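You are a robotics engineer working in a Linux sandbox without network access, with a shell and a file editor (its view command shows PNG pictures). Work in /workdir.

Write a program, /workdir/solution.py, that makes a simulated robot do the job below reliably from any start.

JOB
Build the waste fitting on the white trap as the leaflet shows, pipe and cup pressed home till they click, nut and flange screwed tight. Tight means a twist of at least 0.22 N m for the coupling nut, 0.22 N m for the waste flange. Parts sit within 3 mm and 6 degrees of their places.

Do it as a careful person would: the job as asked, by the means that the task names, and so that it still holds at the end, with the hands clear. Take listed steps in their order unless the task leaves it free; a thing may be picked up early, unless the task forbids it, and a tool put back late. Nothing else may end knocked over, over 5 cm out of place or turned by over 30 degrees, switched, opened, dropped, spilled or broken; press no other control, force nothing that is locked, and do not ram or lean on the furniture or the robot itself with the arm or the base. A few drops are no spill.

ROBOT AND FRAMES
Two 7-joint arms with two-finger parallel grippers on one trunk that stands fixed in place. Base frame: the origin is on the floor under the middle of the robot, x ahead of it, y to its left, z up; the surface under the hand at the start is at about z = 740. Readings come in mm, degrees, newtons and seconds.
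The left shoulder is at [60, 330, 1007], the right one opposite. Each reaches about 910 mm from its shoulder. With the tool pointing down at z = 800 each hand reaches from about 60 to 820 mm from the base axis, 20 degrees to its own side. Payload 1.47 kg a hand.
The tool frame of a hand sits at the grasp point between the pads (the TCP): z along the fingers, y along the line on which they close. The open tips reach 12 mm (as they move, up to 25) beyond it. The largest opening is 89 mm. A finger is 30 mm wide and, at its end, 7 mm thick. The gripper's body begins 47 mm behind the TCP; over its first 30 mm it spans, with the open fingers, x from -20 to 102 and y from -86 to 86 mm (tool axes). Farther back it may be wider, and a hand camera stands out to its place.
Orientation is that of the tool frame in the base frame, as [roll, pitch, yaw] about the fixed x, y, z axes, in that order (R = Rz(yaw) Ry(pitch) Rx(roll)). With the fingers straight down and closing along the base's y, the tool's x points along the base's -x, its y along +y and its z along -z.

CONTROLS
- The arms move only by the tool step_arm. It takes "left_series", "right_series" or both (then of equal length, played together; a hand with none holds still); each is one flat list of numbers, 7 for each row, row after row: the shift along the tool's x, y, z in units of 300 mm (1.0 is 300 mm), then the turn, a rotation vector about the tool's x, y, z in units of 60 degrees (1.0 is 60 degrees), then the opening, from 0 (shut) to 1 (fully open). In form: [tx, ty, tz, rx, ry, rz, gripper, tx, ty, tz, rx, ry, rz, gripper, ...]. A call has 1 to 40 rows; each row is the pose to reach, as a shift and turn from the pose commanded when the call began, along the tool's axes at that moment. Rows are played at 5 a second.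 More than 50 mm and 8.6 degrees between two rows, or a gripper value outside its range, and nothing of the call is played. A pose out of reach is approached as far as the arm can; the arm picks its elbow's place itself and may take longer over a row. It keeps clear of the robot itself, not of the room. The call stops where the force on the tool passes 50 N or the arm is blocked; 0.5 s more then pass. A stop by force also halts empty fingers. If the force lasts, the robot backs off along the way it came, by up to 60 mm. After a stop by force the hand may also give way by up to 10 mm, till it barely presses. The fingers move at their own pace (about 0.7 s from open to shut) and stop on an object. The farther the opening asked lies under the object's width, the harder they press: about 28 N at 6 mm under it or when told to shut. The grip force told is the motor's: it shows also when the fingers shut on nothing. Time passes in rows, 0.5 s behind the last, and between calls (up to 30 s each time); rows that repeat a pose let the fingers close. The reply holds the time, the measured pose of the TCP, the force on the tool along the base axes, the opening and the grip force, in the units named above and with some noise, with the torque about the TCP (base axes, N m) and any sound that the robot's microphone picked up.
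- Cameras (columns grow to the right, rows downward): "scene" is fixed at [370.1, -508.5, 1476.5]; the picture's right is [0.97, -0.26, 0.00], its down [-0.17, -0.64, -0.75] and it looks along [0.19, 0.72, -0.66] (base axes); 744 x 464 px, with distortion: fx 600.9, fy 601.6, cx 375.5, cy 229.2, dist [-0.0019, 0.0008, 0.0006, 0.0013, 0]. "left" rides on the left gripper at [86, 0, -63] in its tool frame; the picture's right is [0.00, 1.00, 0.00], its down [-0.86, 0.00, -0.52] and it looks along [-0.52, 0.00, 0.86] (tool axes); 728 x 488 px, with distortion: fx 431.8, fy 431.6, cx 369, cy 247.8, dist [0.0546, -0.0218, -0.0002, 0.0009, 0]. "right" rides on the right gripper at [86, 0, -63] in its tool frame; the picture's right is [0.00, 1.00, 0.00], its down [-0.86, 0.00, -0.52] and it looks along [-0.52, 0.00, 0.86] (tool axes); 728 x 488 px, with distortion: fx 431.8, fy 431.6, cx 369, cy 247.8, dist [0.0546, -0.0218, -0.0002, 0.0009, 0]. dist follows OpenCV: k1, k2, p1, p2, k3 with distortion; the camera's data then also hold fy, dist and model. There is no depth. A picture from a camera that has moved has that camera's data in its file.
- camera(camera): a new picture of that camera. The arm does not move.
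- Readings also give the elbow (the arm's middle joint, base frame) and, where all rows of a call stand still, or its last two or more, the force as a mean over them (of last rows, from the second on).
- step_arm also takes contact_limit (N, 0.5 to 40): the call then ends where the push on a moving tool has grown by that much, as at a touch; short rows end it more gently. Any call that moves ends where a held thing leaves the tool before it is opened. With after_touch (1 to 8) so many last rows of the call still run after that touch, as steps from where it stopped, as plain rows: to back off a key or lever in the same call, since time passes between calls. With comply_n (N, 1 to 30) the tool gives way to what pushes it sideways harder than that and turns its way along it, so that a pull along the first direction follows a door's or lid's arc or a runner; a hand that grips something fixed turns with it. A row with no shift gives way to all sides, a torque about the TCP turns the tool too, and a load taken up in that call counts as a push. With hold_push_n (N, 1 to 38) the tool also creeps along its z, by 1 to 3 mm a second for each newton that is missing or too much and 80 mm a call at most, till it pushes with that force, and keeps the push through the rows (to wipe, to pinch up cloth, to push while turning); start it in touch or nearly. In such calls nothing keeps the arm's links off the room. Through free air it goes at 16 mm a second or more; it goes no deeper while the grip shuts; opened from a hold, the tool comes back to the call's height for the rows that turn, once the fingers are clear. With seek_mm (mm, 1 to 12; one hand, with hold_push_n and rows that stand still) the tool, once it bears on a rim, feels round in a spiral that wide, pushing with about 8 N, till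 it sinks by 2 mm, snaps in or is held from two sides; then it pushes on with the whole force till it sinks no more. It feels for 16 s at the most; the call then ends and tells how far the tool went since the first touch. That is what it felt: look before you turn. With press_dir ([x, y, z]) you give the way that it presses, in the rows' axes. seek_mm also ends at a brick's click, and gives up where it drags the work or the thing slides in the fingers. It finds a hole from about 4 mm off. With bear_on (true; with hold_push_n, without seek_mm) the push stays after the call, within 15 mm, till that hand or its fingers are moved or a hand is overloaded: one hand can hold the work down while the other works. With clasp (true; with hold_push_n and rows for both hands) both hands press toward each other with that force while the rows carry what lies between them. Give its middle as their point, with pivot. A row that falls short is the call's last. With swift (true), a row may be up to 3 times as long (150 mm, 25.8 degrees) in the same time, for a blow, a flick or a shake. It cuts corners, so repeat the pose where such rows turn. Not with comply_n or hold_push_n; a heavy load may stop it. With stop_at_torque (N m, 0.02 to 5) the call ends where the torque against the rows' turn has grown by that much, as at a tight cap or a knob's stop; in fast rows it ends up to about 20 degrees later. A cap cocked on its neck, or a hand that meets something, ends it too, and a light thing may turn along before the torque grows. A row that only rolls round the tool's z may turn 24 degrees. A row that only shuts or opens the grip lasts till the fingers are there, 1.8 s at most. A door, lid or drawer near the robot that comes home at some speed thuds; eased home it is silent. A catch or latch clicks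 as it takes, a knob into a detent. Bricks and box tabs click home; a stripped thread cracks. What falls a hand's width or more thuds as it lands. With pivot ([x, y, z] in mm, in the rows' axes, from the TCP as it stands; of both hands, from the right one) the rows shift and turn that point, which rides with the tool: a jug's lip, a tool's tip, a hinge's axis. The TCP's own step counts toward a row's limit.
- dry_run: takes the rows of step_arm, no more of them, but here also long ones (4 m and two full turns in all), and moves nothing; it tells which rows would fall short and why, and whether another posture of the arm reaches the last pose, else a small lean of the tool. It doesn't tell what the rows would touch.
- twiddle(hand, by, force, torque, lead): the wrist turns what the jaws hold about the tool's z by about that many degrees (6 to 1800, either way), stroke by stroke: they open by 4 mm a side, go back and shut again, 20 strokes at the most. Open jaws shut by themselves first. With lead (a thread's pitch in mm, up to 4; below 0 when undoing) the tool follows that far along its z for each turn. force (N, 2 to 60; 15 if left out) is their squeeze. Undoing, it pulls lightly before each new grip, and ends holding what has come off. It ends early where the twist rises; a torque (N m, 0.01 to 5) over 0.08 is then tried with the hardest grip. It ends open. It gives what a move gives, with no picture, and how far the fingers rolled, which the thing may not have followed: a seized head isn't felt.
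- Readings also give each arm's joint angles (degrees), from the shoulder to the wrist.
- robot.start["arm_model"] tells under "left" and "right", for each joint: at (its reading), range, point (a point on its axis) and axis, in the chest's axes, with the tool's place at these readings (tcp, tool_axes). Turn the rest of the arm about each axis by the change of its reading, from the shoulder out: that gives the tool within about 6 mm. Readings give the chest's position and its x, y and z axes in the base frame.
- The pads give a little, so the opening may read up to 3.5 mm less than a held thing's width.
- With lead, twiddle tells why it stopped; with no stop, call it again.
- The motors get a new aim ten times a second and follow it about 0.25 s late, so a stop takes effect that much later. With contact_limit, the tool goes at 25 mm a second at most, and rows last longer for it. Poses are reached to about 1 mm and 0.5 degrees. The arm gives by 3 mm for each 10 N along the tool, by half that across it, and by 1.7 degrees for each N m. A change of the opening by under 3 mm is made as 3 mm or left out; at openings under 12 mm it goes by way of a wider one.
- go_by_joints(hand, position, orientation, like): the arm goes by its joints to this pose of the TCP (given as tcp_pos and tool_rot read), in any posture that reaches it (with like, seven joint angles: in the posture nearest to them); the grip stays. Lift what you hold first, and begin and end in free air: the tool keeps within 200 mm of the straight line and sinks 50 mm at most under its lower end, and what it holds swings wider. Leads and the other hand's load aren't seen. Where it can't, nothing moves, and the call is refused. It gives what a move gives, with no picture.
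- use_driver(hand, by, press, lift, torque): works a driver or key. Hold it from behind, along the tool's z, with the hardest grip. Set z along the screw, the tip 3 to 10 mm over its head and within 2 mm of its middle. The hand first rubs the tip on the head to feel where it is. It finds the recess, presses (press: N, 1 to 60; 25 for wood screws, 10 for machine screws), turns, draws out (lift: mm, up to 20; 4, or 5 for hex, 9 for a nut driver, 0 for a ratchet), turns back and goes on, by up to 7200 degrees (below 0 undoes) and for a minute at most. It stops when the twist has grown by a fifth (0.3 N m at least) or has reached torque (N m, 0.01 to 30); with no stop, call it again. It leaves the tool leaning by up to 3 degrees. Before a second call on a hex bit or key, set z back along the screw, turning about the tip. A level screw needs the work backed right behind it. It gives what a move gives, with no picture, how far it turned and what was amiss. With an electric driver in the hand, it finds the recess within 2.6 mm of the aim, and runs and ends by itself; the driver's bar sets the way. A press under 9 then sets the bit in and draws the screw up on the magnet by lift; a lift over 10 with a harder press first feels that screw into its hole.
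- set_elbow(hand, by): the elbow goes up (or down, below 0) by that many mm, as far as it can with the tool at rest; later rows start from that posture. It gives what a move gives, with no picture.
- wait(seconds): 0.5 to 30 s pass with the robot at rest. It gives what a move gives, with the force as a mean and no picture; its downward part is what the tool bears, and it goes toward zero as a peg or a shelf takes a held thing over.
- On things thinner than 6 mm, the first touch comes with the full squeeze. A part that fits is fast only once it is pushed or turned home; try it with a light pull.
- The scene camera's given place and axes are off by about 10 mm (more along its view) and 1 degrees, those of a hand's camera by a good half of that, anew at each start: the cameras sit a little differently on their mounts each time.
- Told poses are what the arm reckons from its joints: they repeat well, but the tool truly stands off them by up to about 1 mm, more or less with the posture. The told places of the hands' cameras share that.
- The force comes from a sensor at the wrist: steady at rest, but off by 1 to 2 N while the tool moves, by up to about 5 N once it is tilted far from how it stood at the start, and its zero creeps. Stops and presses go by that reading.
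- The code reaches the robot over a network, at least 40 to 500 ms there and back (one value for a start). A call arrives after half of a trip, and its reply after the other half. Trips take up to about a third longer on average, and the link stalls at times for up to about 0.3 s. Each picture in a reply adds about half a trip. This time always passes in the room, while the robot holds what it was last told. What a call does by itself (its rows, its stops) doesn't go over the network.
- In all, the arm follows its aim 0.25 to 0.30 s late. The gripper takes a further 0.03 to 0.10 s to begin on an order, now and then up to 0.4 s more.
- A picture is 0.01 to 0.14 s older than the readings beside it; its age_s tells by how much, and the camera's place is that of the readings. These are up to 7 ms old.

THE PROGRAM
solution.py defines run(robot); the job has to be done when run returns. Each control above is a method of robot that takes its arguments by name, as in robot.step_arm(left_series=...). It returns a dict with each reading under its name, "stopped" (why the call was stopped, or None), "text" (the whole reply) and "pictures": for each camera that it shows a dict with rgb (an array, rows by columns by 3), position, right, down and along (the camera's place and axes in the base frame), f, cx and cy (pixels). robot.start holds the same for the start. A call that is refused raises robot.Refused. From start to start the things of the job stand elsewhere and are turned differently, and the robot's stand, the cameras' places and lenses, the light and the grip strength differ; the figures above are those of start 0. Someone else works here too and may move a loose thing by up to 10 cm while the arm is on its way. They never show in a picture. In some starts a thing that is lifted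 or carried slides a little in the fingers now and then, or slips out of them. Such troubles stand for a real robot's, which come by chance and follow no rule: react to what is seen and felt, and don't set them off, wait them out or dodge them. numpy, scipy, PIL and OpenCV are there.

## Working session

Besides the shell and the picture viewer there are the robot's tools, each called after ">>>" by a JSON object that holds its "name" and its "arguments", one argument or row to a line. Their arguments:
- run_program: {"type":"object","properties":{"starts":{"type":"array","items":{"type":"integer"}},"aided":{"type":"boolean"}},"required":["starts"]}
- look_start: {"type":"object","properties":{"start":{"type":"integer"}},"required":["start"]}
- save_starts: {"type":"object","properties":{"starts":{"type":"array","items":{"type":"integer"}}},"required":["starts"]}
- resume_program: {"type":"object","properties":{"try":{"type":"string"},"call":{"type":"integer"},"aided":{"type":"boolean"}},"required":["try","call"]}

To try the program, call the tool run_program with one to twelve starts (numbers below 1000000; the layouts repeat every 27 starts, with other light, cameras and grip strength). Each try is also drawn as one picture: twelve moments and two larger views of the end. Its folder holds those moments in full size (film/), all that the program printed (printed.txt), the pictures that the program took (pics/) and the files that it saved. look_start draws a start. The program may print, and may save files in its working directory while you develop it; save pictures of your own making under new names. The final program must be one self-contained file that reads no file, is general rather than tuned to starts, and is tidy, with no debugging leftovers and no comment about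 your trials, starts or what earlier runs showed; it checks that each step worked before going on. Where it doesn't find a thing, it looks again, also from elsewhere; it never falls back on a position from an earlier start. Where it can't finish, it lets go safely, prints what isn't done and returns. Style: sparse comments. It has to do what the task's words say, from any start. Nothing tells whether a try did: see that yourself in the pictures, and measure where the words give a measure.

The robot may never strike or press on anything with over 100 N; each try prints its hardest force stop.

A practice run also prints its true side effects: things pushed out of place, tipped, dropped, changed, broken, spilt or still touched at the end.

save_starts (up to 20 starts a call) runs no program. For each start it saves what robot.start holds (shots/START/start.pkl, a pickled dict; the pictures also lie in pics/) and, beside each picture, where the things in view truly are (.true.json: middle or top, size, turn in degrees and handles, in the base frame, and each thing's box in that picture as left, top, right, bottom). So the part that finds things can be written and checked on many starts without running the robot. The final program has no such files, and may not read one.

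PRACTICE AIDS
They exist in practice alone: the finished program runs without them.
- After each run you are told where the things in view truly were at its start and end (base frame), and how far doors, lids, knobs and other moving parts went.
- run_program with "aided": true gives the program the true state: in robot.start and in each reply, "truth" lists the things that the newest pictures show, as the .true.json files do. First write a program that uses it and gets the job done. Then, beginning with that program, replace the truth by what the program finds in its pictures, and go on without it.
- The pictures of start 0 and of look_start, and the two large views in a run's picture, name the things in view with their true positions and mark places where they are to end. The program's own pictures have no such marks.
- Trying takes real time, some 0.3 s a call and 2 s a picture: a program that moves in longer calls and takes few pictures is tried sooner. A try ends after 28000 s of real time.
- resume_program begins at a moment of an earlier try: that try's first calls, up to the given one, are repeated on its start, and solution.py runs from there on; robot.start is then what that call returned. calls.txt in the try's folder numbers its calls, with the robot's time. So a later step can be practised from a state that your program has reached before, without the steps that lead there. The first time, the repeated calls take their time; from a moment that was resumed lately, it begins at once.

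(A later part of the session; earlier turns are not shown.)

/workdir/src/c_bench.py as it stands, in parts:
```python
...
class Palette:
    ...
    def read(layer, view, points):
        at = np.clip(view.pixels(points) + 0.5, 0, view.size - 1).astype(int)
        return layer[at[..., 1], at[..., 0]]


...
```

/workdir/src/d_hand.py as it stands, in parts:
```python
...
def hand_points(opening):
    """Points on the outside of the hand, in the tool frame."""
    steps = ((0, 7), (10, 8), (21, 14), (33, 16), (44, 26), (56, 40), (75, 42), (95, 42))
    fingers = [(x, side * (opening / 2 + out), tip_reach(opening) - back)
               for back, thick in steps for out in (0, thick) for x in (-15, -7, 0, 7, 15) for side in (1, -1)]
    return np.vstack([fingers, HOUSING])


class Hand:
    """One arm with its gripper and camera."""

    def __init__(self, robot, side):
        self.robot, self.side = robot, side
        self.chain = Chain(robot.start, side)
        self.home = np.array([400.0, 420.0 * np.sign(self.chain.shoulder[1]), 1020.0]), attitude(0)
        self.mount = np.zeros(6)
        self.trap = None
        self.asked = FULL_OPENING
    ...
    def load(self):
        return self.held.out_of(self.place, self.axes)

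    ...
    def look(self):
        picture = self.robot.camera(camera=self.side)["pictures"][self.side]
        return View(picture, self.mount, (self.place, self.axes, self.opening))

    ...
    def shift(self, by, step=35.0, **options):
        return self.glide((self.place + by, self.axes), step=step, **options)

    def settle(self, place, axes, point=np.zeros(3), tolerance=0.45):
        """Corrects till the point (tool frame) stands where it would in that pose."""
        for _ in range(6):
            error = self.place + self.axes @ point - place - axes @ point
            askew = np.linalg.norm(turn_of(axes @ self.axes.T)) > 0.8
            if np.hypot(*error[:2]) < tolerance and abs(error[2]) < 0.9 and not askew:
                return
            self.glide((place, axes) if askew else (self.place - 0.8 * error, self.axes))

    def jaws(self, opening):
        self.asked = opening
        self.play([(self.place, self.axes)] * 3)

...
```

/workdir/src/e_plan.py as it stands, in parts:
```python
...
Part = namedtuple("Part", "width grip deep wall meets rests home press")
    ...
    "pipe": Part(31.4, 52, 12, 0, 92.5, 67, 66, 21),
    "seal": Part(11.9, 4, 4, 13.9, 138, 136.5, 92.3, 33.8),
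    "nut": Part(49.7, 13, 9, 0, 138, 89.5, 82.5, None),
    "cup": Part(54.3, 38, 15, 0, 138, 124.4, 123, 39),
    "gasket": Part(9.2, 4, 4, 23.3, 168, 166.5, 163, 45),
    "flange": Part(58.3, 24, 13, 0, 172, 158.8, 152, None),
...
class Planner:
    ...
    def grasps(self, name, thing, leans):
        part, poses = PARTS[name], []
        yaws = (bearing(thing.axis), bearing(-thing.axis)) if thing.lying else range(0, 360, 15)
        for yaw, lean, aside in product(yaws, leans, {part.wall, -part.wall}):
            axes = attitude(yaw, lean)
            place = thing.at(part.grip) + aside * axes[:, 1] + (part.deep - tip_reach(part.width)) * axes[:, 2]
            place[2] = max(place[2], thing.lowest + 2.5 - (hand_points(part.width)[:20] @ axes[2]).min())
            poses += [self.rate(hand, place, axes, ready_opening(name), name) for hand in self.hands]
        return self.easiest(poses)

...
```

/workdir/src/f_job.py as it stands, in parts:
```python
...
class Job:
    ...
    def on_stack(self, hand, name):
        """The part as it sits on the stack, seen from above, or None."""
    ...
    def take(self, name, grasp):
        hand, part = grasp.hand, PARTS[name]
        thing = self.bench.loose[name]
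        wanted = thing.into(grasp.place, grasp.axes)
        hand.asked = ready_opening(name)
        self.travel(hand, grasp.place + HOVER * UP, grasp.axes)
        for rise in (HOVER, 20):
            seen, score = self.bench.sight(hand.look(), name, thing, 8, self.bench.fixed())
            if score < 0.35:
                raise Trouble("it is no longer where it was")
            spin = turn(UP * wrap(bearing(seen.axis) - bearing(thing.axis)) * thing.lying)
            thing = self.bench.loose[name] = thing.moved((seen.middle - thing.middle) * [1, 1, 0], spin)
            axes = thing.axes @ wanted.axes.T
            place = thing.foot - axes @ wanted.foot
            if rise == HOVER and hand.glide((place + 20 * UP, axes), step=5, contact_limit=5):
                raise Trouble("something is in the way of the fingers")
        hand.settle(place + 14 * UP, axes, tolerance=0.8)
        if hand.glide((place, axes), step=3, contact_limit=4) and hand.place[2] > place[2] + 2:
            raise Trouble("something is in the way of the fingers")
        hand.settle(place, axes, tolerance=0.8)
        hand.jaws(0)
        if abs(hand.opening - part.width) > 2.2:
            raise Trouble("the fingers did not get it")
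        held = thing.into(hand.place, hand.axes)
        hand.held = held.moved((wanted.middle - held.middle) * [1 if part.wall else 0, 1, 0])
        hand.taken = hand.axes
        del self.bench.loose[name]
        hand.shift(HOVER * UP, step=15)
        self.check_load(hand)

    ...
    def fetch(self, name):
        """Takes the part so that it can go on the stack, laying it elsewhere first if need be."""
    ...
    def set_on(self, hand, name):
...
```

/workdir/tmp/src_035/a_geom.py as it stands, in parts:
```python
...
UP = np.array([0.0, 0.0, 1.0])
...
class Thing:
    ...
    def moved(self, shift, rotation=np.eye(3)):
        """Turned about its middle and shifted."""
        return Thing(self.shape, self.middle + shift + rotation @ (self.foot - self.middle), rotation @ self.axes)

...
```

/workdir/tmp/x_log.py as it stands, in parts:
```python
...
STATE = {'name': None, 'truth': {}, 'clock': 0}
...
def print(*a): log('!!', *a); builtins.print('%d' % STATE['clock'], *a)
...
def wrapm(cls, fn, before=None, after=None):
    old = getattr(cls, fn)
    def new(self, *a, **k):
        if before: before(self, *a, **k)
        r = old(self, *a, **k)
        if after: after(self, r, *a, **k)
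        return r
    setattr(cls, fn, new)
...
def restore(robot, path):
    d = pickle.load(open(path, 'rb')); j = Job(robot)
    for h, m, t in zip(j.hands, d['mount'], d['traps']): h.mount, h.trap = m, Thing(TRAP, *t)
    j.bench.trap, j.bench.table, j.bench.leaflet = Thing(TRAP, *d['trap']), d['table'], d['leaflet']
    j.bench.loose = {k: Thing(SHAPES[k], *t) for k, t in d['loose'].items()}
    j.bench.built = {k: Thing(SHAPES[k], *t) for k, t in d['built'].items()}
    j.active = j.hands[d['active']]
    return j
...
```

```bash
cd /workdir && cut -c1-240 runs/047_start0/log.txt | head -120
```

```text
  55   repose [ 16. -28. -25. 132. -12.  74.  -4.]
  70 calib left [ 0.6 -4.2 -8.   0.1  0.4 -0.1] [599.9  99.4 739.7]
  75   repose [ 15. -28. -24. 132. -11.  74.  -4.]
  87   repose [ -5.  28.  48. 107. -37.  32.  25.]
  93 calib right [-2.4  4.5  0.2  0.2  0.1  0.2] [599.3  99.7 739.5]
  93 loose pipe(610,256,t90 b-173) seal(402,231) cup(522,-57) nut(715,393) plug(618,-110) flange(494,96) gasket(699,-20)
  93 state pipe after call 57
  93 == pipe
  93 take left [586.  253.9 770. ] [ 7. 45. -0.] effort 138
 122   load [ 0.1 -0.6  0.3] turn 0.3 [0.73, 0.74] w 31.2 err [-1.   0.1 -0.3] tilt 90/90
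 125   repose [-14.  -4.  18. 137. -68.   7.  77.]
 131   load [-0.  -0.   0.2] turn 0.7 [0.63, 0.61] w 31.2 err [-0.4  0.1  0.1] tilt 1/0
 136   load [-0.2  0.1 -0.2] turn 0.1 [0.61, 0.61] w 31.2 err [-0.3  0.1 -0.6] tilt 1/0
 142   push 6  tips [ -1.5  -2.2 114.5] w 31.2 [ 0.3  0.2 -0.1]
 143   load [-0.1 -0.1  0.2] turn 0.5 [0.66, 0.7] w 31.2 err [-0.1  0.7 -0. ] tilt 1/0
 146   load [ 0.  -0.2 -0.3] turn 0.2 [0.64, 0.61] w 31.2 err [-0.3  0.9  0. ] tilt 1/0
 147   load [ 0.3  0.3 -0.6] turn 0.2 [0.6, 0.6] w 31.2 err [-0.5  1.5 -0.5] tilt 1/1
 157   let go l [609.9 109.4 868. ] [ 45. -44.   0.] w31.2 F[-0.1  0.7  0.5] [-0.1  0.7 67.7]
 164   stack [ 0.8  1.5 66. ] 0.7 err [ 0.2  0.9 -1.3] tilt 1/0
 169   gauge 21 -> 20.8 asked 21.0
 175   push 12  tips [ -0.2  -0.1 139.4] w 20.8 [-1.2  0.2 11.8]
 177   >> ['heard: snap']
 177   push 20  tips [ -1.    0.3 138.2] w 21.1 [-2.3  1.2 19.4]
 183   stack [ 0.8  1.2 64.9] 0.72 err [ 0.2  0.7 -1.4] tilt 1/0
 183 state seal after call 114
 183 == seal
 183 take left [406.  245.2 766.9] [-15.  -0.   0.] effort 6
 198   load [-0.  -0.8 -0.1] turn 1.2 [0.78, 0.77] w 11.5 err [ 0.3  0.5 -0.2] tilt 1/0
 201   load [-0.1 -0.1 -0.6] turn 0.3 [0.78, 0.79] w 11.5 err [ 0.9  0.5 -0.3] tilt 1/1
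 206   load [ 0.3 -0.1  0.4] turn 0.0 [0.79, 0.79] w 11.5 err [0.4 0.6 0.3] tilt 1/1
 209   let go l [604.4 112.2 903.5] [-23.   1.   0.] w11.5 F[0.4 0.1 0.7] [  0.2   0.5 137. ]
 211   push 9  tips [  5.1  12.5 138.7] w 11.5 [0.  1.  9.3]
 215   push 2.5  tips [  5.2  13.4 138.4] w 14.8 [0.1 0.3 2.8]
 225   stack [ -0.6   1.2 135.7] 0.86 err [ 0.3  1.6 -1.5] tilt 1/2
 230   gauge 33.8 -> 33.6 asked 33.8
 235   push 13  tips [  0.9   0.  141.8] w 34.0 [-1.6  1.2 10.3]
 236   push 13  tips [  0.7  -0.3 140.5] w 34.0 [-0.4  0.8 12. ]
 237   push 13  tips [  0.8  -0.  139.9] w 34.0 [-0.5  0.7 12.1]
 239   push 13  tips [  0.8  -0.1 138.5] w 34.0 [-0.6  0.7 11.9]
 240   push 13  tips [  0.7  -0.1 137.2] w 34.0 [ 0.3  0.6 11.3]
 242   push 13  tips [  0.7  -0.1 135.5] w 34.0 [ 0.3  0.2 10.8]
 243   push 13  tips [  1.   -0.2 134.2] w 34.0 [-0.7  0.9 12.2]
 244   push 13  tips [  0.9  -0.2 133.4] w 34.0 [-0.7  0.9 12. ]
 251   gauge 32.7 -> 32.4 asked 32.7
 253   push 13  tips [ -0.    0.1 131.9] w 33.1 [-0.1  0.9 12.2]
 255   push 13  tips [ -0.    0.2 130.7] w 33.1 [-0.1  0.9 12. ]
 258   push 13  tips [ -0.    0.2 128.5] w 33.1 [-0.1  0.3 12.1]
 260   push 13  tips [  0.1   0.5 127.1] w 32.9 [ 0.3  0.1 12. ]
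 262   push 13  tips [ -0.    0.3 124.9] w 32.9 [ 0.3 -0.3 12.1]
 264   push 13  tips [  0.1   0.2 122.4] w 33.1 [-0.1  0.4 12.2]
 266   push 13  tips [ -0.1   0.2 120.8] w 33.1 [-0.2  0.5 12.3]
 269   push 13  tips [  0.    0.7 118.9] w 32.9 [-0.3  0.4 12.1]
 271   push 13  tips [  0.    0.5 117.8] w 33.1 [-0.4  0.5 12.3]
 273   push 13  tips [  0.    0.3 116. ] w 33.1 [-0.7  0.5 12.4]
 275   push 13  tips [ -0.3   0.4 114.2] w 33.1 [ 0.1  0.5 11.9]
 277   push 13  tips [ -0.4   0.5 112. ] w 32.9 [ 1.8 -0.4 11.9]
 280   push 13  tips [ -0.4   0.5 109.9] w 33.1 [ 0.3  0.2 12.2]
 282   push 13  tips [ -0.2   0.2 108.1] w 33.1 [-0.1  0.1 12. ]
 284   push 13  tips [ -0.1   0.5 105.1] w 32.9 [ 0.2 -0.1 11.6]
 286   push 13  tips [ -0.    0.6 102.4] w 32.9 [ 0.7 -0.5 11.3]
 288   push 13  tips [-0.1  0.5 99.9] w 33.1 [ 0.  -0.1 12.6]
 290   push 13  tips [-0.1  0.3 99.8] w 33.1 [-0.6  0.7 13.6]
 296   stack [ 1.3  0.9 92.8] 0.75 err [1.2 1.2 0.5] tilt 1/0
 296 state nut after call 189
 296 == nut
 296 take left [715.2 393.1 766.1] [ 0. -0.  0.] effort 5
 309   load [ 0.  -0.3 -0.3] turn 0.2 [0.66, 0.66] w 49.6 err [-0.3  0.9 -0.1] tilt 0/0
 313   load [ 0.2 -0.2 -0.2] turn 0.1 [0.6, 0.61] w 49.6 err [ 0.9  0.4 -0.3] tilt 0/0
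 315   load [-0.1 -0.1  0. ] turn 0.0 [0.58, 0.58] w 49.6 err [ 0.6  0.6 -0.5] tilt 0/0
 323   push 6  tips [  0.4  -0.6 118.5] w 49.6 [ 0.  -0.1  5.7]
 325   load [ 0.1 -0.1  0. ] turn 0.1 [0.61, 0.61] w 49.6 err [ 0.3  0.5 -0.3] tilt 0/0
 327   >> ['heard: pop']
 327   load [-0.   0.   0.3] turn 1.1 [0.51, 0.52] w 49.6 err [0.6 0.6 0.3] tilt 1/1
 329   load [-0.2  0.1 -0.4] turn 0.1 [0.52, 0.52] w 49.6 err [0.6 0.7 0.5] tilt 1/1
 334   push 6  tips [  0.7  -1.  146.3] w 49.6 [0.6 0.3 5.5]
 335   load [0.1 0.1 0.3] turn 0.0 [0.54, 0.55] w 49.6 err [0.4 0.2 0.2] tilt 1/1
 353   >> ['the left tool went since the first touch: [0.8, 4.1, -2.9]']
 353   push 8 {'seek_mm': 4} tips [  1.2   3.1 143. ] w 49.6 [ 2.  -0.1  7.5]
 355   load [ 0.2 -0.2 -0.3] turn 0.0 [0.51, 0.51] w 49.6 err [ 0.2  0.4 -0.2] tilt 1/1
 357   load [ 0.1  0.  -0. ] turn 0.2 [0.54, 0.54] w 49.6 err [ 0.9  0.2 -0.2] tilt 0/0
 362   push 6  tips [  0.7  -0.7 145.2] w 49.6 [ 1.2 -0.2  5.7]
 363   load [-0.1 -0.1  0.1] turn 0.1 [0.56, 0.56] w 49.6 err [0.8 1.  0.5] tilt 0/0
 381   >> ['the left tool went since the first touch: [-2.0, 3.0, -2.9]']
 381   push 8 {'seek_mm': 4} tips [ -1.2   3.1 141.9] w 49.2 [2.2 0.2 7.1]
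 383 !! nut: it does not go on
 385 == nut
 387   load [-0.2  0.  -0.3] turn 0.1 [0.51, 0.51] w 49.2 err [0.4 1.2 0. ] tilt 0/0
 389   load [0.2 0.  0.2] turn 0.1 [0.54, 0.54] w 49.2 err [0.7 0.  0.3] tilt 0/0
 398   push 6  tips [  0.4  -0.6 142.7] w 49.2 [-0.3  0.4  5.5]
 399   load [-0.3  0.2 -0.1] turn 0.1 [0.55, 0.55] w 49.2 err [0.7 0.6 0.2] tilt 0/0
 401   load [-0. -0.  0.] turn 0.0 [0.54, 0.53] w 49.2 err [0.7 0.7 0.1] tilt 0/0
 406   load [ 0.5 -0.4  0.1] turn 0.1 [0.51, 0.51] w 49.2 err [ 0.8  0.8 -0.4] tilt 0/0
 414   push 6  tips [  0.5  -0.  142.5] w 49.2 [0.5 0.  5.3]
 415   load [-0.4  0.2 -0. ] turn 0.2 [0.54, 0.54] w 49.2 err [0.6 1.  0.1] tilt 1/0
 433   >> ['the left tool went since the first touch: [-1.3, 4.4, -2.9]']
 433   push 8 {'seek_mm': 4} tips [ -1.3   3.5 139.4] w 49.2 [ 2.5 -0.6  7.5]
 435   load [0.1 0.  0.1] turn 0.1 [0.48, 0.48] w 49.2 err [ 0.6  0.7 -0.3] tilt 1/0
 439   load [-0.   0.2 -0.2] turn 0.2 [0.49, 0.49] w 49.2 err [0.7 0.2 0.5] tilt 1/0
 445   push 6  tips [  0.6  -0.4 140.5] w 49.2 [0.4 0.2 5.5]
 447   load [ 0.3 -0.2  0.2] turn 0.0 [0.51, 0.51] w 49.2 err [1.  0.9 0. ] tilt 1/0
 464   >> ['the left tool went since the first touch: [-0.5, 4.9, -3.2]']
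 464   push 8 {'seek_mm': 4} tips [  0.2   4.5 137. ] w 49.2 [ 2.7 -0.6  7. ]
 467 !! nut: it does not go on
 468 lay down
 477   let go l [580.3 238.9 811.5] [-20.   0.  -0.] w49.2 F[ 0.7 -0.5  0.7] [-18.9 140.1  45.7]
 483 loose flange(497,96) cup(522,-57) plug(618,-110) gasket(699,-20) nut(587,258)
 483 == nut
 483 take left [587.3 259.  766.2] [-15.  -0.   0.] effort 5
 488 !! nut: it is no longer where it was
 492 loose flange(497,95) cup(522,-57) plug(618,-110) gasket(699,-20) nut(586,254)
 492 == nut
 492 take left [586.5 254.4 766.2] [-15.  -0.   0.] effort 5
 496 !! nut: it is no longer where it was
 500 loose flange(497,96) cup(522,-57) plug(618,-110) gasket(699,-20) nut(586,255)
 500 == nut
 500 take left [586.2 255.6 766.2] [-15.  -0.   0.] effort 5
 504 !! nut: it is no longer where it was
 508 loose flange(497,96) cup(522,-57) plug(618,-110) gasket(699,-20) nut(586,255)
 508 == nut
 508 take left [587.  255.1 766.2] [-15.  -0.   0.] effort 5
```

```bash
cd /workdir && for s in 1 3 4 6 7; do echo "=== $s"; grep -v "push\|gauge" runs/047_start$s/log.txt | cut -c1-200 | head -90; done
```

```text
=== 1
  49 calib left [-0.5 -1.1  7.   0.4 -0.   0.2] [650.   50.  739.8]
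  50   repose [ 44.  43. -30.  68.  20.  74. 100.]
  73   repose [  22.   64.   38.   31.  -33.   91. -102.]
  78 calib right [ -1.2  -0.2 -10.3   0.5  -0.6  -0.2] [650.1  50.1 739.5]
  78 loose seal(468,196) gasket(765,96) flange(642,-265) nut(572,-82) cup(481,90) pipe(710,267,t90 b151) plug(656,-135)
  78 state pipe after call 40
  78 == pipe
  78 take left [688.2 280.1 769.9] [-29.  45.   0.] effort 139
 110   load [-0.3 -0.3 -0.8] turn 0.1 [0.82, 0.82] w 31.2 err [-0.4  0.5 -0.5] tilt 90/90
 113   repose [ 19.  14. -17. 115.  68.  24. -83.]
 120   load [-1.4  0.3  1. ] turn 1.1 [0.74, 0.76] w 31.2 err [0.9 0.4 0.5] tilt 1/2
 122   load [ 0.2 -0.  -0.2] turn 0.2 [0.77, 0.77] w 31.2 err [-0.4 -0.1  0.6] tilt 0/1
 130   let go l [642.9  36.5 868.3] [-120.  -44.   -0.] w31.2 F[0.1 0.3 0.7] [ 0.5 -0.2 68. ]
 138   stack [-0.7  0.5 65.2] 0.65 err [-0.8  0.5 -2. ] tilt 0/0
 158   >> ['heard: snap']
 163   stack [-0.7  0.3 64.1] 0.66 err [-1.   0.4 -2. ] tilt 0/0
 163 state seal after call 82
 163 == seal
 163 take left [472.4 209.5 766.9] [-15.  -0.   0.] effort 6
 172 !! seal: it is no longer where it was
 176 loose seal(520,172) cup(483,90) gasket(765,96) flange(642,-265) nut(572,-82) plug(656,-135)
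 176 == seal
 176 take left [523.7 185.9 766.9] [-15.  -0.   0.] effort 6
 192   load [-0.6 -0.1 -0. ] turn 0.4 [0.74, 0.74] w 11.6 err [0.1 0.2 0.6] tilt 0/0
 195   >> ['heard: thud', 'stopped in row 8 (left hand): the held thing left the tool']
 195 !! seal: it slipped out of the fingers
 203   stack None 0.44 
 207 loose seal(623,244,t180 b131) cup(481,89) nut(574,-83) gasket(765,96) flange(642,-265) plug(656,-135)
 207 == seal
 207 take left [619.8 230.6 766.9] [-15.  -0.   0.] effort 0
 223   load [-0.4  0.2 -0.1] turn 0.6 [0.72, 0.73] w 12.0 err [-0.5  0.6 -0.4] tilt 179/0
 223 lay down
 223 !! seal: there is no room to lay it down
 255 lay down
 255 !! seal: there is no room to lay it down
 286 lay down
 286 !! seal: there is no room to lay it down
 318 lay down
 318 !! seal: there is no room to lay it down
 349 lay down
 349 !! seal: there is no room to lay it down
 349 lay down
 387   let go l [616.5 226.6 767.6] [-15.   0.   0.] w11.6 F[-0.2  0.3  0.3] [-30.2 190.1   8.1]
 406 !! not fitted: seal, nut, cup, gasket, flange, plug
=== 3
  51 calib left [-6.  -5.2  6.   0.5  0.2  0.2] [600.1  49.7 740.3]
  69   repose [  6.  16.  30. 116. -18.  26.  13.]
  75 calib right [-3.3  3.1  7.2 -0.3  0.4  0.1] [599.1  50.4 740.2]
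  75 loose seal(565,203) pipe(739,252,t90 b8) gasket(454,155) cup(701,-37) nut(481,2) flange(675,-136) plug(470,-227)
  75 state pipe after call 35
  75 == pipe
  75 take left [755.4 255.2 768.9] [ 8. -0.  0.] effort 2
  93   repose [ 34. -34. -39. 131. -21.  77.   5.]
 111   load [-0.1 -0.1 -0.1] turn 0.6 [0.58, 0.52] w 31.1 err [-0.3 -0.3 -0.3] tilt 89/90
 111 lay down
 121   let go l [666.5 254.8 768.3] [68. -0.  0.] w31.1 F[-0.2 -0.1  0.2] [ 47.1 156.4  15.4]
 129 loose gasket(455,156) seal(566,203) pipe(658,240,t90 b72) cup(701,-37) nut(481,2) flange(675,-136) plug(470,-227)
 129 take left [666.6 263.7 770.7] [-108.   45.    0.] effort 142
 148   load [-0.1 -0.2  0.1] turn 0.1 [0.87, 0.87] w 31.1 err [0.8 0.2 0.3] tilt 90/90
 153   load [-0.2  0.2  0.5] turn 0.2 [0.81, 0.81] w 31.1 err [-0.2  0.2  0.6] tilt 1/1
 156   load [ 0.1 -0.2 -0.3] turn 0.2 [0.82, 0.83] w 31.1 err [-0.2  0.3  1.3] tilt 0/1
 168   let go l [595.6  34.8 869.1] [-105.  -45.    0.] w31.1 F[1.1 0.3 0.4] [-0.2 -0.1 67.9]
 177   stack [-0.2 -0.1 65.9] 0.69 err [-0.8 -0.2 -0.8] tilt 1/0
 205   >> ['heard: snap']
 211   stack [-0.4  0.3 64.5] 0.67 err [-0.8  0.2 -1.2] tilt 1/0
 211 state seal after call 101
 211 == seal
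 211 take left [563.2 190.4 767.7] [-15.  -0.   0.] effort 6
 227   load [-0.5 -0.1 -0.1] turn 0.3 [0.72, 0.72] w 11.5 err [-0.1  0.2 -0. ] tilt 0/0
 231   load [ 0.1 -0.1  0.1] turn 0.1 [0.74, 0.74] w 11.5 err [-0.2  0.2  0. ] tilt 0/0
 236   load [0.1 0.3 0.3] turn 0.1 [0.75, 0.74] w 11.5 err [ 0.3 -0.3 -0. ] tilt 0/0
 241   let go l [592.3  37.9 903.5] [-34.   0.   0.] w11.5 F[-0.1  0.   0.5] [ -0.   -0.3 135.7]
 260   stack [ -1.2  -0.  135.7] 0.87 err [-0.1 -0.3  0.1] tilt 0/0
 296   stack [ 0.7 -0.4 92.6] 0.8 err [0.7 0.3 1. ] tilt 1/0
 296 state nut after call 151
 296 == nut
 296 take left [481.7   3.  766.9] [-45.  -0.   0.] effort 5
 312   load [-0.1 -0.3 -0.2] turn 0.1 [0.64, 0.64] w 49.6 err [-0.4 -0.1  0. ] tilt 0/0
 315   load [ 0.2  0.6 -0.4] turn 0.0 [0.65, 0.65] w 49.6 err [-0.1 -0.4  0.3] tilt 0/0
 319   load [-0.1 -0.1 -0.1] turn 0.1 [0.62, 0.62] w 49.6 err [-0.1 -0.5  0.8] tilt 0/0
 330   let go l [600.4  49.6 856.9] [-22.  -0.   0.] w49.6 F[-0.3  0.3  0.1] [-0.2 -0.  90.2]
 335   stack [ 0.2  0.1 90.2] 0.75 err [ 0.3 -0.2  1.6] tilt 0/0
 415   >> ['fingers rolled: 1063.0', 'strokes: 8', 'stopped: the twist at the wrist rose to the torque asked for']
 420   stack [-0.   0.1 82.1] 0.74 err [ 0.1 -0.2  0.5] tilt 0/0
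 420 state cup after call 179
 420 == cup
 420 take right [702.  -37.8 785.1] [30. -0.  0.] effort 4
 444   load [-0.2  0.3 -0.6] turn 0.2 [0.75, 0.75] w 54.9 err [-0.   0.4  0.4] tilt 0/0
 448   load [0.4 0.2 0.6] turn 0.1 [0.75, 0.75] w 54.9 err [0.1 0.8 1. ] tilt 0/0
 451   load [-0.2 -0.6 -0.2] turn 0.0 [0.74, 0.74] w 54.9 err [-0.3  0.4  0.8] tilt 0/0
 461   let go r [599.1  50.  909.4] [33. -0.  0.] w54.9 F[-0.2 -0.5  0. ] [  0.1  -0.3 124.7]
 467   stack [  0.2   0.1 124.6] 0.86 err [-0.7  0.3  0.4] tilt 0/0
 492   >> ['heard: snap']
 494   >> ['stopped in row 5 (right hand): the held thing left the tool']
 498   stack [  0.5   0.  123.8] 0.87 err [-0.4  0.3  0.6] tilt 0/0
 498 state gasket after call 225
 498 == gasket
 498 take left [443.6 136.2 767.5] [-30.  -0.   0.] effort 6
 522   load [ 0.5  0.1 -0.3] turn 0.5 [0.65, 0.65] w 9.2 err [-0.6 -0.3  0.2] tilt 1/0
 526   load [-0.7  0.2 -0. ] turn 0.1 [0.67, 0.66] w 9.2 err [0.2 0.5 0.9] tilt 0/1
 533   load [ 0.2 -0.3  0.4] turn 0.2 [0.68, 0.68] w 9.2 err [-0.3  0.   0.1] tilt 0/1
 540   let go l [589.2  29.  933.8] [-27.   1.   0.] w9.2 F[-0.8  0.  -0.2] [ -0.    0.  166.7]
 558   stack [  0.5  -0.5 166.8] 0.78 err [0.5 0.2 0.7] tilt 1/1
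 584   stack [  0.5  -0.5 163.4] 0.88 err [-0.4  0.2  0.3] tilt 0/0
 584 state flange after call 277
 584 == flange
 584 take right [ 675.  -136.7  772.3] [15. -0.  0.] effort 3
 607   load [ 0.1 -0.2 -0.2] turn 0.1 [0.7, 0.7] w 58.8 err [-0.6  0.1  0.4] tilt 0/0
 611   load [0.2 0.5 0.2] turn 0.1 [0.71, 0.71] w 58.8 err [-1.1 -0.   0.6] tilt 0/0
 618   load [ 0.  -0.3 -0.5] turn 0.1 [0.72, 0.72] w 58.8 err [-1.   0.4  0.4] tilt 0/0
 623   let go r [599.   50.3 930.5] [34.  0. -0.] w58.8 F[ 0.2 -0.2 -0.2] [  0.1  -0.  158.5]
 629   stack [ -0.1  -0.2 157.8] 0.84 err [-1.   0.1  0.1] tilt 0/0
 706   >> ['fingers rolled: 1079.0', 'strokes: 8', 'stopped: the twist at the wrist rose to the torque asked for']
 712   stack [  0.   -0.1 151.8] 0.83 err [-0.9  0.2  0.1] tilt 0/0
 712 state plug after call 309
 712 == plug
 712 take right [ 470.9 -227.3  779.1] [15. -0.  0.] effort 5
 729   load [-0.3 -0.   0.4] turn 0.9 [0.71, 0.71] w 39.5 err [-1.4 -0.2 -0.3] tilt 1/0
 732   >> ['heard: thud', 'stopped in row 7 (right hand): the held thing left the tool']
 732 !! plug: it slipped out of the fingers
 744   stack None 0.27 
 749 loose plug(451,-132,t180 b-10)
 749 == plug
 749 take right [ 451.3 -132.3  766.7] [30. -0.  0.] effort 0
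 768   load [-0.  -0.1  0.4] turn 1.6 [0.52, 0.59] w 39.5 err [-1.2  0.1 -0.4] tilt 178/180
 768 lay down
 768 !! plug: there is no room to lay it down
 800 lay down
 800 !! plug: there is no room to lay it down
 832 lay down
 832 !! plug: there is no room to lay it down
 864 lay down
 864 !! plug: there is no room to lay it down
 895 lay down
 895 !! plug: there is no room to lay it down
=== 4
  49 calib left [-1.2 -0.2 -3.3  0.2  0.2  0.2] [599.4 -50.2 739.4]
  69 calib right [-0.5  5.8 -4.7  0.2  0.2  0.2] [600.6 -50.8 739. ]
  69 loose pipe(588,125,t90 b132) seal(573,217) gasket(512,-176) cup(609,-171) nut(715,96) flange(705,-385) plug(715,-178)
  69 state pipe after call 33
  69 == pipe
  69 take left [572.  144.1 769.5] [-48.  45.   0.] effort 139
  83   repose [  1.  34.  36.  85. -21.  68. -98.]
  91   repose [ 41. -36. -44. 130. -25.  79.   9.]
 108   load [-0.  -0.3  0.4] turn 0.4 [0.76, 0.76] w 31.2 err [-0.  -0.5 -0.8] tilt 90/90
 115   load [-0.2  0.2  0.3] turn 0.5 [0.68, 0.66] w 31.2 err [-1.5 -1.5 -0.2] tilt 0/0
 122   load [-0.3 -0.1  0.1] turn 0.1 [0.67, 0.68] w 31.2 err [-1.3 -1.  -0. ] tilt 0/0
 129   let go l [607.  -37.5 868.6] [ 61. -46.   0.] w31.2 F[-0.8 -0.2  1.1] [-0.4 -0.9 67.9]
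 138   stack [-0.7  0.9 65. ] 0.69 err [-1.6  0.8 -2.6] tilt 1/0
 165   >> ['heard: snap']
 172   stack [ 0.   0.3 64.4] 0.72 err [-1.1  0.4 -2.2] tilt 1/0
 172 state seal after call 86
 172 == seal
 172 take left [570.4 203.6 766.4] [-15.  -0.   0.] effort 6
 188   load [-0.6  0.1 -0.2] turn 0.4 [0.75, 0.76] w 11.5 err [-1.2 -0.1 -0.5] tilt 1/0
 191   load [ 0.1 -0.4  0.2] turn 0.0 [0.76, 0.77] w 11.5 err [-0.9  0.3 -0.8] tilt 0/1
 194   load [-0.4  0.5 -0.2] turn 0.2 [0.77, 0.77] w 11.5 err [-0.9  0.3 -0.9] tilt 0/1
 199   let go l [591.1 -61.3 903.2] [-37.   1.   0.] w11.5 F[-0.8  0.7  0.5] [ -0.5   0.3 136.5]
 216   stack [  0.3   1.1 136.5] 0.89 err [-1.2 -0.1 -1. ] tilt 2/3
 242   >> ['stopped in row 1 (left hand): the held thing left the tool']
 257   >> ['stopped in row 4 (left hand): the held thing left the tool']
 262   stack [ 0.6 -0.2 94.7] 0.76 err [ 0.  -0.6  2.1] tilt 1/0
 262 state nut after call 143
 262 == nut
 262 take left [715.7  96.  765.6] [-15.  -0.   0.] effort 5
 278   load [-0.2 -0.1 -1.3] turn 0.3 [0.7, 0.7] w 49.2 err [-0.3  0.1 -0.2] tilt 0/0
 280   >> ['heard: thud', 'stopped in row 5 (left hand): the held thing left the tool']
 280 !! nut: it slipped out of the fingers
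 290   stack None 0.36 
 293 loose nut(711,81) gasket(512,-176) cup(609,-171) flange(705,-385) plug(715,-178)
 293 == nut
 293 take left [711.3  81.6 765.6] [-15.  -0.   0.] effort 6
 308   load [-0.  -0.  -0.1] turn 0.4 [0.69, 0.69] w 49.2 err [-1.1  0.2 -0.7] tilt 1/0
 311   load [ 0.1 -0.1 -0.4] turn 0.1 [0.69, 0.69] w 49.2 err [-0.5 -0.4 -0.4] tilt 0/0
 318   load [ 0.1  0.2 -0.6] turn 0.2 [0.68, 0.68] w 49.2 err [-0.7 -0.3 -0.1] tilt 0/0
 334   let go l [598.6 -49.6 855.1] [-42.   0.   0.] w49.2 F[-0.6 -0.1  0.3] [-0.2  0.1 90. ]
 339   stack [-0.4  0.5 88.6] 0.79 err [-1.   0.2 -1. ] tilt 0/0
 420   >> ['fingers rolled: 1094.0', 'strokes: 8', 'stopped: the twist at the wrist rose to the torque asked for']
 425   stack [-0.1  0.2 82. ] 0.8 err [-0.7 -0.1 -0.6] tilt 0/0
 425 state cup after call 198
 425 == cup
 425 take right [ 609.9 -171.9  783.9] [45. -0.  0.] effort 2
 446   load [ 0.7 -0.2 -0.1] turn 0.1 [0.77, 0.77] w 55.2 err [ 0.5 -0.8 -1.5] tilt 0/0
 449   load [-0.6  0.4  0.1] turn 0.0 [0.8, 0.8] w 55.2 err [-0.1 -0.9 -1.1] tilt 0/0
 455   load [-0.1 -0.5  0. ] turn 0.1 [0.79, 0.79] w 55.2 err [ 0.3 -0.1 -1. ] tilt 0/0
 463   let go r [600.6 -50.4 908.4] [32.  0. -0.] w55.2 F[-0.2  0.2  0.2] [ -0.4   0.4 124.4]
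 468   stack [ -0.5   0.2 123.6] 0.82 err [ 0.1 -0.6 -1.9] tilt 0/0
 488   >> ['heard: snap']
 490   >> ['stopped in row 4 (right hand): the held thing left the tool']
 494   stack [ -0.6  -0.1 123. ] 0.84 err [-0.  -0.9 -1.4] tilt 0/0
 494 state gasket after call 244
 494 == gasket
 494 take right [ 518.6 -199.3  766.3] [15. -0.  0.] effort 6
 510   load [-0.7  0.1  0.1] turn 0.5 [0.76, 0.76] w 9.2 err [-0.2 -0.3 -1.7] tilt 0/0
 513   load [-0.2 -0.2 -0.3] turn 0.1 [0.75, 0.75] w 9.2 err [-0.9 -0.8 -1.1] tilt 0/0
 520   load [-0.1  0.2  0.3] turn 0.1 [0.75, 0.76] w 9.2 err [-0.3 -0.8 -1.1] tilt 0/0
 527   let go r [613.3 -70.2 933.2] [32.  0. -0.] w9.2 F[-0.2  0.3  0.7] [ -0.3  -0.3 166.5]
 544   stack [  0.5  -0.3 165.4] 0.8 err [ 0.3 -0.2 -1.1] tilt 4/4
 570   stack [ -0.4  -0.7 162.3] 0.87 err [ 0.2 -0.5 -2.1] tilt 0/0
 570 state flange after call 298
 570 == flange
 570 take right [ 705.  -385.7  771. ] [ 0. -0.  0.] effort 3
 589   >> ['stopped in row 4 (right hand): the held thing left the tool']
 590 !! flange: it slipped out of the fingers
 601   stack None 0.32 
 606 loose plug(714,-179) flange(707,-447,t180 b70)
 606 == flange
 606 take right [ 707.1 -447.5  762.4] [-15.  -0.   0.] effort 0
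 620   load [0.3 0.  0.7] turn 0.1 [0.58, 0.58] w 58.5 err [-0.9 -0.9 -2.1] tilt 180/180
 620 lay down
 620 !! flange: there is no room to lay it down
 651 lay down
 651 !! flange: there is no room to lay it down
 683 lay down
 683 !! flange: there is no room to lay it down
 714 lay down
 714 !! flange: there is no room to lay it down
 746 lay down
 746 !! flange: there is no room to lay it down
 777 lay down
 777 !! flange: there is no room to lay it down
 777 lay down
 811   >> ['heard: thud', 'stopped in row 10 (right hand): the held thing left the tool']
 811 !! stopped: it slipped out of the fingers
 811 !! not fitted: flange, plug
=== 6
  46 calib left [ 2.9  0.9 -7.5  0.1  0.1  0. ] [599.9  49.9 739.7]
  61   repose [  5.  16.  31. 116. -18.  26.  13.]
  71 calib right [ 2.2  2.5 -9.1 -0.2 -0.1 -0. ] [600.8  50.  740.3]
  71 loose seal(716,-51) gasket(575,-79) cup(443,57) pipe(711,178,t90 b-77) flange(584,-223) nut(603,193) plug(451,-112)
  71 state pipe after call 37
  71 == pipe
  71 take left [715.3 162.7 768.8] [103.  -0.   0.] effort 6
  90   repose [ 34. -33. -39. 131. -21.  77.   5.]
 106   load [-0.4 -0.   1.1] turn 0.3 [0.64, 0.65] w 31.2 err [-0.3  0.1 -0.4] tilt 90/90
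 106 lay down
 116   let go l [644.2 280.3 769.6] [ 3. -0.  0.] w31.2 F[ 0.3 -0.4  0. ] [ 96.  233.2  15.9]
 121   repose [-21.  28.  32.  91. -16.  66.  18.]
 125 loose pipe(660,281,t90 b-177) nut(604,192) cup(444,57) seal(716,-51) gasket(575,-79) flange(584,-223) plug(451,-112)
 125 take left [635.2 279.9 770.6] [ 3. 45.  0.] effort 140
 141   load [-0.  -0.3  1.1] turn 0.9 [0.7, 0.74] w 31.2 err [ 0.1 -0.5 -0.1] tilt 89/90
 144   repose [ 15.   4. -16. 131. -56.   1.  59.]
 151   load [0.2 0.4 0. ] turn 0.5 [0.72, 0.72] w 31.2 err [ 0.2 -0.1 -0.1] tilt 0/1
 155   load [-0.3 -0.1  0. ] turn 0.3 [0.72, 0.71] w 31.2 err [-0.5  0.2  0.5] tilt 0/1
 166   let go l [596.4  35.9 869.1] [-107.  -45.   -1.] w31.2 F[ 1.2 -0.8  1.6] [ 0.2 -0.1 67.9]
 174   stack [-0.5  0.  65.5] 0.72 err [-1.1  1.1 -1.8] tilt 1/0
 193   >> ['heard: snap']
 200   stack [-0.7  0.4 63.8] 0.71 err [-1.3  0.5 -2.6] tilt 1/0
 200 state seal after call 108
 200 == seal
 200 take right [706.3 -41.7 767.7] [45. -0.  0.] effort 11
 220   load [ 0.  -0.  -0.4] turn 0.6 [0.85, 0.86] w 11.8 err [ 0.7 -0.4  0.3] tilt 1/0
 223   load [-0.2  0.2 -0. ] turn 0.2 [0.81, 0.81] w 11.8 err [-0.3  0.1  0.5] tilt 0/0
 226   load [-0.2 -0.1  0.2] turn 0.1 [0.81, 0.81] w 11.8 err [-0.   0.1  0.2] tilt 0/0
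 230   let go r [593.5  62.4 904.6] [32.  0. -0.] w11.8 F[ 0.5 -0.4  0.5] [  0.    0.4 137.5]
 243 !! seal: it sticks to the finger
 244 == seal
 247   load [ 0.2  0.1 -0.5] turn 1.5 [0.37, 0.43] w 12.5 err [-0.3 -0.1  1.3] tilt 2/7
 253   load [ 0.7 -0.1 -0.1] turn 1.0 [0.43, 0.5] w 12.5 err [ 0.8 -0.1  1.6] tilt 1/7
 261   let go r [592.6  61.2 905. ] [33.  3. -1.] w12.2 F[ 0.5 -0.8  0. ] [  0.9   0.  138.7]
 274 !! seal: it sticks to the finger
 276 lay down
 288   let go r [449.7 170.2 768.9] [44. -0. -0.] w12.2 F[ 0.1 -0.5  0. ] [-141.1  110.3    2.4]
 302 !! seal: it sticks to the finger
 304 == seal
 306   >> ['heard: thud', 'stopped in row 10 (right hand): the held thing left the tool']
 306 !! seal: it slipped out of the fingers
 314   stack None 0.59 
 322 loose gasket(575,-80) cup(442,57) nut(602,191) seal(542,107) plug(452,-113) flange(584,-223)
 322 == seal
 322 take left [540.3 125.3 771.8] [-30.  30.   0.] effort 104
 337 !! seal: the fingers did not get it
 342 loose seal(538,107) cup(443,58) nut(603,192) gasket(575,-80) plug(452,-113) flange(584,-223)
 342 == seal
 342 take left [536.  122.8 771.1] [-15.  18.   0.] effort 83
 357   load [ 1.7 -0.  -3.8] turn 12.8 [0.34, 0.81] w 11.8 err [-0.9 -0.1 -1. ] tilt 13/14
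 357 lay down
 369   let go l [456.7 175.  770. ] [-15.  18.  -0.] w11.8 F[ 0.2 -0.8  0. ] [-139.4  109.7    4. ]
 383 !! seal: it sticks to the finger
 384 lay down
 397   let go l [458.6 175.7 768.6] [-15.  18.  -0.] w11.8 F[ 0.4 -0.8  0.5] [-137.5  110.2    2.7]
 411 !! seal: it sticks to the finger
 411 lay down
 418   let go l [457.  174.9 768.5] [-15.  17.  -0.] w11.8 F[ 0.3 -0.7  0.3] [-139.2  109.6    2.5]
 432 !! stopped: it sticks to the finger
 432 !! not fitted: seal, nut, cup, gasket, flange, plug
=== 7
  49 calib left [-2.1 -2.8 -6.4 -0.5  0.1  0.1] [600.5  99.7 739.9]
  65   repose [  8.  22.  32. 109. -24.  28.  16.]
  75 calib right [ 8.4 -3.2  9.8  0.3  0.3  0. ] [598.4  99.8 740.6]
  75 loose seal(535,-34) gasket(440,112) cup(526,-238) nut(499,378) pipe(526,136,t90 b81) flange(677,-66) plug(549,-146)
  75 state pipe after call 38
  75 == pipe
  75 !! pipe: no hand can get at it
  92   repose [ 28. -31. -34. 131. -18.  76.   2.]
  98 loose seal(538,-33) nut(498,379) cup(526,-238) flange(677,-66) plug(549,-146) pipe(525,138,t90 b78) gasket(447,112)
  98 == pipe
  98 !! pipe: no hand can get at it
 101 loose seal(539,-33) nut(499,379) cup(526,-238) flange(677,-66) plug(549,-146) gasket(447,112) pipe(525,138,t90 b77)
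 101 == pipe
 101 !! pipe: no hand can get at it
 104 loose seal(539,-33) nut(499,379) cup(526,-238) flange(677,-66) plug(549,-146) pipe(525,138,t90 b78) gasket(447,112)
 104 == pipe
 104 !! pipe: no hand can get at it
 107 loose seal(538,-33) nut(498,379) gasket(444,112) cup(526,-238) flange(677,-66) plug(549,-146) pipe(525,138,t90 b78)
 107 == pipe
 107 !! pipe: no hand can get at it
 110 loose seal(538,-33) nut(498,379) pipe(525,138,t90 b78) cup(526,-238) flange(677,-66) plug(549,-146) gasket(447,112)
 110 == pipe
 110 !! pipe: no hand can get at it
 113 loose seal(538,-33) nut(498,379) gasket(444,112) cup(526,-238) flange(677,-66) plug(549,-146) pipe(525,138,t90 b78)
 113 == pipe
 113 !! pipe: no hand can get at it
 119 !! not fitted: pipe, seal, nut, cup, gasket, flange, plug
```

```bash
cd /workdir && sed -n '188,222p' runs/047_start0/calls.txt | cut -c1-220; cat runs/047_start0/printed.txt | tail -30 | cut -c1-300; cat tmp/x4.py | head -60
```

```text
188 296.4 s step_arm
189 296.5 s camera
190 300.8 s step_arm
191 300.9 s camera
192 303.4 s step_arm
193 303.4 s camera
194 304.3 s step_arm
195 305.1 s step_arm
196 306.7 s step_arm
197 308.3 s step_arm
198 309.7 s step_arm
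199 309.7 s camera
200 313.4 s step_arm
201 313.4 s camera
202 314.3 s step_arm
203 315.1 s step_arm
204 315.2 s camera
205 316.1 s step_arm
206 316.9 s step_arm
207 321.6 s step_arm
208 323.8 s step_arm
209 325.0 s step_arm
210 325.0 s camera
211 327.4 s step_arm
212 327.4 s camera
213 328.4 s step_arm
214 329.1 s step_arm
215 329.2 s camera
216 330.1 s step_arm
217 330.9 s step_arm
218 332.2 s step_arm
219 334.4 s step_arm
220 335.6 s step_arm
221 335.6 s camera
222 353.0 s step_arm
383 nut: it does not go on
467 nut: it does not go on
488 nut: it is no longer where it was
496 nut: it is no longer where it was
504 nut: it is no longer where it was
512 nut: it is no longer where it was
520 nut: it is no longer where it was
524 not fitted: nut, cup, gasket, flange, plug

def run(robot):
    h = Hand(robot, 'left'); h.asked = 0
    p0, a0 = h.place.copy(), h.axes.copy()
    h.look(); c = np.array(STATE['truth']['seal']['centre'])
    s = np.sign((c - p0) @ a0[:, 1]); inward = s * a0[:, 1]
    centre = p0 + 13.9 * inward + 24.9 * a0[:, 2]
    h.trap = Thing(TRAP, [*centre[:2], 740])
    def tr(tag):
        h.look(); t = STATE['truth'].get('seal'); d = np.array(t['centre']) - h.trap.foot
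        print(tag, 'w', h.opening, 'z', h.place[2], 'Fin %.1f Fz %.1f' % (h.force @ inward, h.force[2]), 'ring in %.1f z %.0f tilt %s' % (d @ inward, d[2], t['tilt']))
        return d[2]
    h.push(9); tr('push')
    h.jaws(14.8); tr('open')
    h.push(2, 5); tr('unload')
    p, a = h.place.copy(), h.axes.copy()
    for w, yaw in ((14.8, 15), (18, -15), (21.5, 0)):
        h.asked = w
        R = turn(UP * yaw); h.glide((centre + R @ (p - centre), R @ a), step=1); tr(' yaw %d/%s' % (yaw, STATE['truth']['seal'].get('yaw')))
        print('    off', (h.place - centre - R @ (p - centre)) @ h.axes)
    h.shift(8 * UP, step=2); tr('up'); h.shift(12 * UP, step=4); tr('up')
```

```bash
cd /workdir && sed -n '/== seal/,/276 lay/p' runs/047_start6/log.txt | cut -c1-200; python3 - <<'E'
import json,glob
for f in glob.glob('/workdir/shots/0/pics/*scene*.true.json'):
    for t in json.load(open(f))['things']: print(t)
E
```

```text
 200 == seal
 200 take right [706.3 -41.7 767.7] [45. -0.  0.] effort 11
 220   load [ 0.  -0.  -0.4] turn 0.6 [0.85, 0.86] w 11.8 err [ 0.7 -0.4  0.3] tilt 1/0
 223   load [-0.2  0.2 -0. ] turn 0.2 [0.81, 0.81] w 11.8 err [-0.3  0.1  0.5] tilt 0/0
 226   load [-0.2 -0.1  0.2] turn 0.1 [0.81, 0.81] w 11.8 err [-0.   0.1  0.2] tilt 0/0
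 230   let go r [593.5  62.4 904.6] [32.  0. -0.] w11.8 F[ 0.5 -0.4  0.5] [  0.    0.4 137.5]
 232   push 9  tips [ -7.   12.3 139.2] w 11.8 [-1.4 -0.8  9.6]
 235   push 2.5  tips [ -7.1  12.1 139.4] w 14.8 [ 0.4 -0.4  2.5]
 243 !! seal: it sticks to the finger
 244 == seal
 247   load [ 0.2  0.1 -0.5] turn 1.5 [0.37, 0.43] w 12.5 err [-0.3 -0.1  1.3] tilt 2/7
 253   load [ 0.7 -0.1 -0.1] turn 1.0 [0.43, 0.5] w 12.5 err [ 0.8 -0.1  1.6] tilt 1/7
 261   let go r [592.6  61.2 905. ] [33.  3. -1.] w12.2 F[ 0.5 -0.8  0. ] [  0.9   0.  138.7]
 263   push 9  tips [ -7.   11.4 139.5] w 12.2 [ 0.8 -0.9  8.6]
 266   push 2.5  tips [ -7.1  11.3 139.6] w 15.2 [-0.6 -1.2  2.7]
 274 !! seal: it sticks to the finger
 276 lay down
 304 == seal
 306   >> ['heard: thud', 'stopped in row 10 (right hand): the held thing left the tool']
 306 !! seal: it slipped out of the fingers
 314   stack None 0.59 
 322 loose gasket(575,-80) cup(442,57) nut(602,191) seal(542,107) plug(452,-113) flange(584,-223)
 322 == seal
 322 take left [540.3 125.3 771.8] [-30.  30.   0.] effort 104
 337 !! seal: the fingers did not get it
 342 loose seal(538,107) cup(443,58) nut(603,192) gasket(575,-80) plug(452,-113) flange(584,-223)
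 342 == seal
 342 take left [536.  122.8 771.1] [-15.  18.   0.] effort 83
 357   load [ 1.7 -0.  -3.8] turn 12.8 [0.34, 0.81] w 11.8 err [-0.9 -0.1 -1. ] tilt 13/14
 357 lay down
 369   let go l [456.7 175.  770. ] [-15.  18.  -0.] w11.8 F[ 0.2 -0.8  0. ] [-139.4  109.7    4. ]
 371   push 9  tips [-135.8  123.4    5.5] w 11.8 [ 0.7 -1.3  6.9]
 375   push 2.5  tips [-135.9  123.3    5.2] w 14.8 [ 0.  -0.2  3.1]
 383 !! seal: it sticks to the finger
 384 lay down
 397   let go l [458.6 175.7 768.6] [-15.  18.  -0.] w11.8 F[ 0.4 -0.8  0.5] [-137.5  110.2    2.7]
 399   push 9  tips [-134.5  123.9    4.8] w 11.8 [ 0.4 -0.8  8.8]
 403   push 2.5  tips [-135.   123.9    4.8] w 14.8 [-0.9 -0.2  3.2]
 411 !! seal: it sticks to the finger
 411 lay down
 418   let go l [457.  174.9 768.5] [-15.  17.  -0.] w11.8 F[ 0.3 -0.7  0.3] [-139.2  109.6    2.5]
 420   push 9  tips [-135.8  123.3    5. ] w 11.8 [ 0.4 -1.4  8.3]
 424   push 2.5  tips [-136.3  123.4    4.9] w 14.8 [ 0.5 -0.9  0.8]
 432 !! stopped: it sticks to the finger
 432 !! not fitted: seal, nut, cup, gasket, flange, plug
{'name': 'pipe seal', 'centre': [405.0, 234.0, 744.0], 'size': [39.0, 39.0, 8.0], 'yaw': -121.0, 'tilt': 0, 'foot_top_z': [740.0, 748.0], 'box': [271, 254, 294, 273]}
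{'name': 'waste gasket', 'centre': [699.0, -19.0, 744.0], 'size': [55.0, 55.0, 9.0], 'yaw': 45.0, 'tilt': 0, 'foot_top_z': [740.0, 749.0], 'box': [483, 322, 521, 356]}
{'name': 'basin plug', 'centre': [619.0, -109.0, 755.0], 'size': [40.0, 40.0, 31.0], 'yaw': -152.0, 'tilt': 0, 'foot_top_z': [740.0, 771.0], 'box': [462, 379, 493, 412]}
{'name': 'tail pipe', 'centre': [612.0, 256.0, 756.0], 'size': [31.0, 31.0, 72.0], 'yaw': 157.0, 'tilt': 90, 'foot_top_z': [740.0, 771.0], 'box': [385, 216, 415, 240]}
{'name': 'coupling nut', 'centre': [715.0, 392.0, 751.0], 'size': [49.0, 49.0, 22.0], 'yaw': -138.0, 'tilt': 0, 'foot_top_z': [740.0, 762.0], 'box': [410, 165, 435, 189]}
{'name': 'waste cup', 'centre': [523.0, -57.0, 762.0], 'size': [54.0, 54.0, 45.0], 'yaw': 139.0, 'tilt': 0, 'foot_top_z': [740.0, 785.0], 'box': [379, 356, 420, 402]}
{'name': 'waste flange', 'centre': [496.0, 97.0, 754.0], 'size': [58.0, 58.0, 28.0], 'yaw': -131.0, 'tilt': 0, 'foot_top_z': [740.0, 768.0], 'box': [334, 287, 362, 319]}
```

```bash
cd /workdir && cp -r src tmp/src_047 && python3 - <<'E'
import re
p='src/f_job.py'; s=open(p).read()
s=s.replace('''        hand.settle(place, axes, tolerance=0.8)
        hand.jaws(0)
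''','''        if part.wall and hand.shift(-9 * UP, step=1, contact_limit=2):
            felt = np.clip(lowest_tip(hand.axes) + hand.place[2] - thing.lowest, -2.5, 2.5) * UP
            place, thing = place + felt, thing.moved(felt)
        hand.settle(place, axes, tolerance=0.8, height_tolerance=0.3 if part.wall else 0.9)
        hand.jaws(0)
''')
open(p,'w').write(s)
p='src/d_hand.py'; s=open(p).read()
s=s.replace("def settle(self, place, axes, point=np.zeros(3), tolerance=0.45):","def settle(self, place, axes, point=np.zeros(3), tolerance=0.45, height_tolerance=0.9):")
s=s.replace("abs(error[2]) < 0.9 and not askew","abs(error[2]) < height_tolerance and not askew")
s=s.replace('''class Hand:
''','''def lowest_tip(axes, opening=20.0):
    """The height of the lowest finger corner, reckoned from the TCP."""
    return (hand_points(opening)[:20] @ axes[2]).min()


class Hand:
''')
open(p,'w').write(s)
p='src/e_plan.py'; s=open(p).read()
s=s.replace("thing.lowest + 2.5 - (hand_points(part.width)[:20] @ axes[2]).min())","thing.lowest + 2 - lowest_tip(axes, part.width))")
s=s.replace('"seal": Part(11.9, 4, 4, 13.9,','"seal": Part(11.9, 4, 0, 13.9,').replace('"gasket": Part(9.2, 4, 4, 23.3,','"gasket": Part(9.2, 4, 0, 23.3,')
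open(p,'w').write(s)
E
cat > tmp/x4.py <<'E'

import os
def run(robot):
    j = restore(robot, '/workdir/runs/047_start6/state_seal.pkl')
    STATE['name'] = 'seal'
    def tr(tag):
        h = j.active
        h.look(); t = STATE['truth'].get('seal')
        print(tag, 'w', h.opening, 'tips', h.tips - h.trap.foot, 'F', h.force, t and ('ring', np.array(t['centre']) - h.trap.foot - 4 * UP, t['tilt'], t['yaw']))
    wrapm(Hand, 'push', after=lambda h, r, f, *a, **k: tr('push %s' % f))
    wrapm(Hand, 'jaws', after=lambda h, r, f: tr('jaws %s' % f))
    wrapm(Hand, 'shift', after=lambda h, r, f, **k: tr('shift %s' % f))
    wrapm(Hand, 'settle', after=lambda h, r, p, *a, **k: print('settle', h.place - p))
    j.set_on(j.fetch('seal'), 'seal')
    print(j.on_stack(j.active, 'seal'))
    tr('end')
E
tmp/build.sh tmp/x_log.py tmp/x4.py
```

```text
(no output)
```

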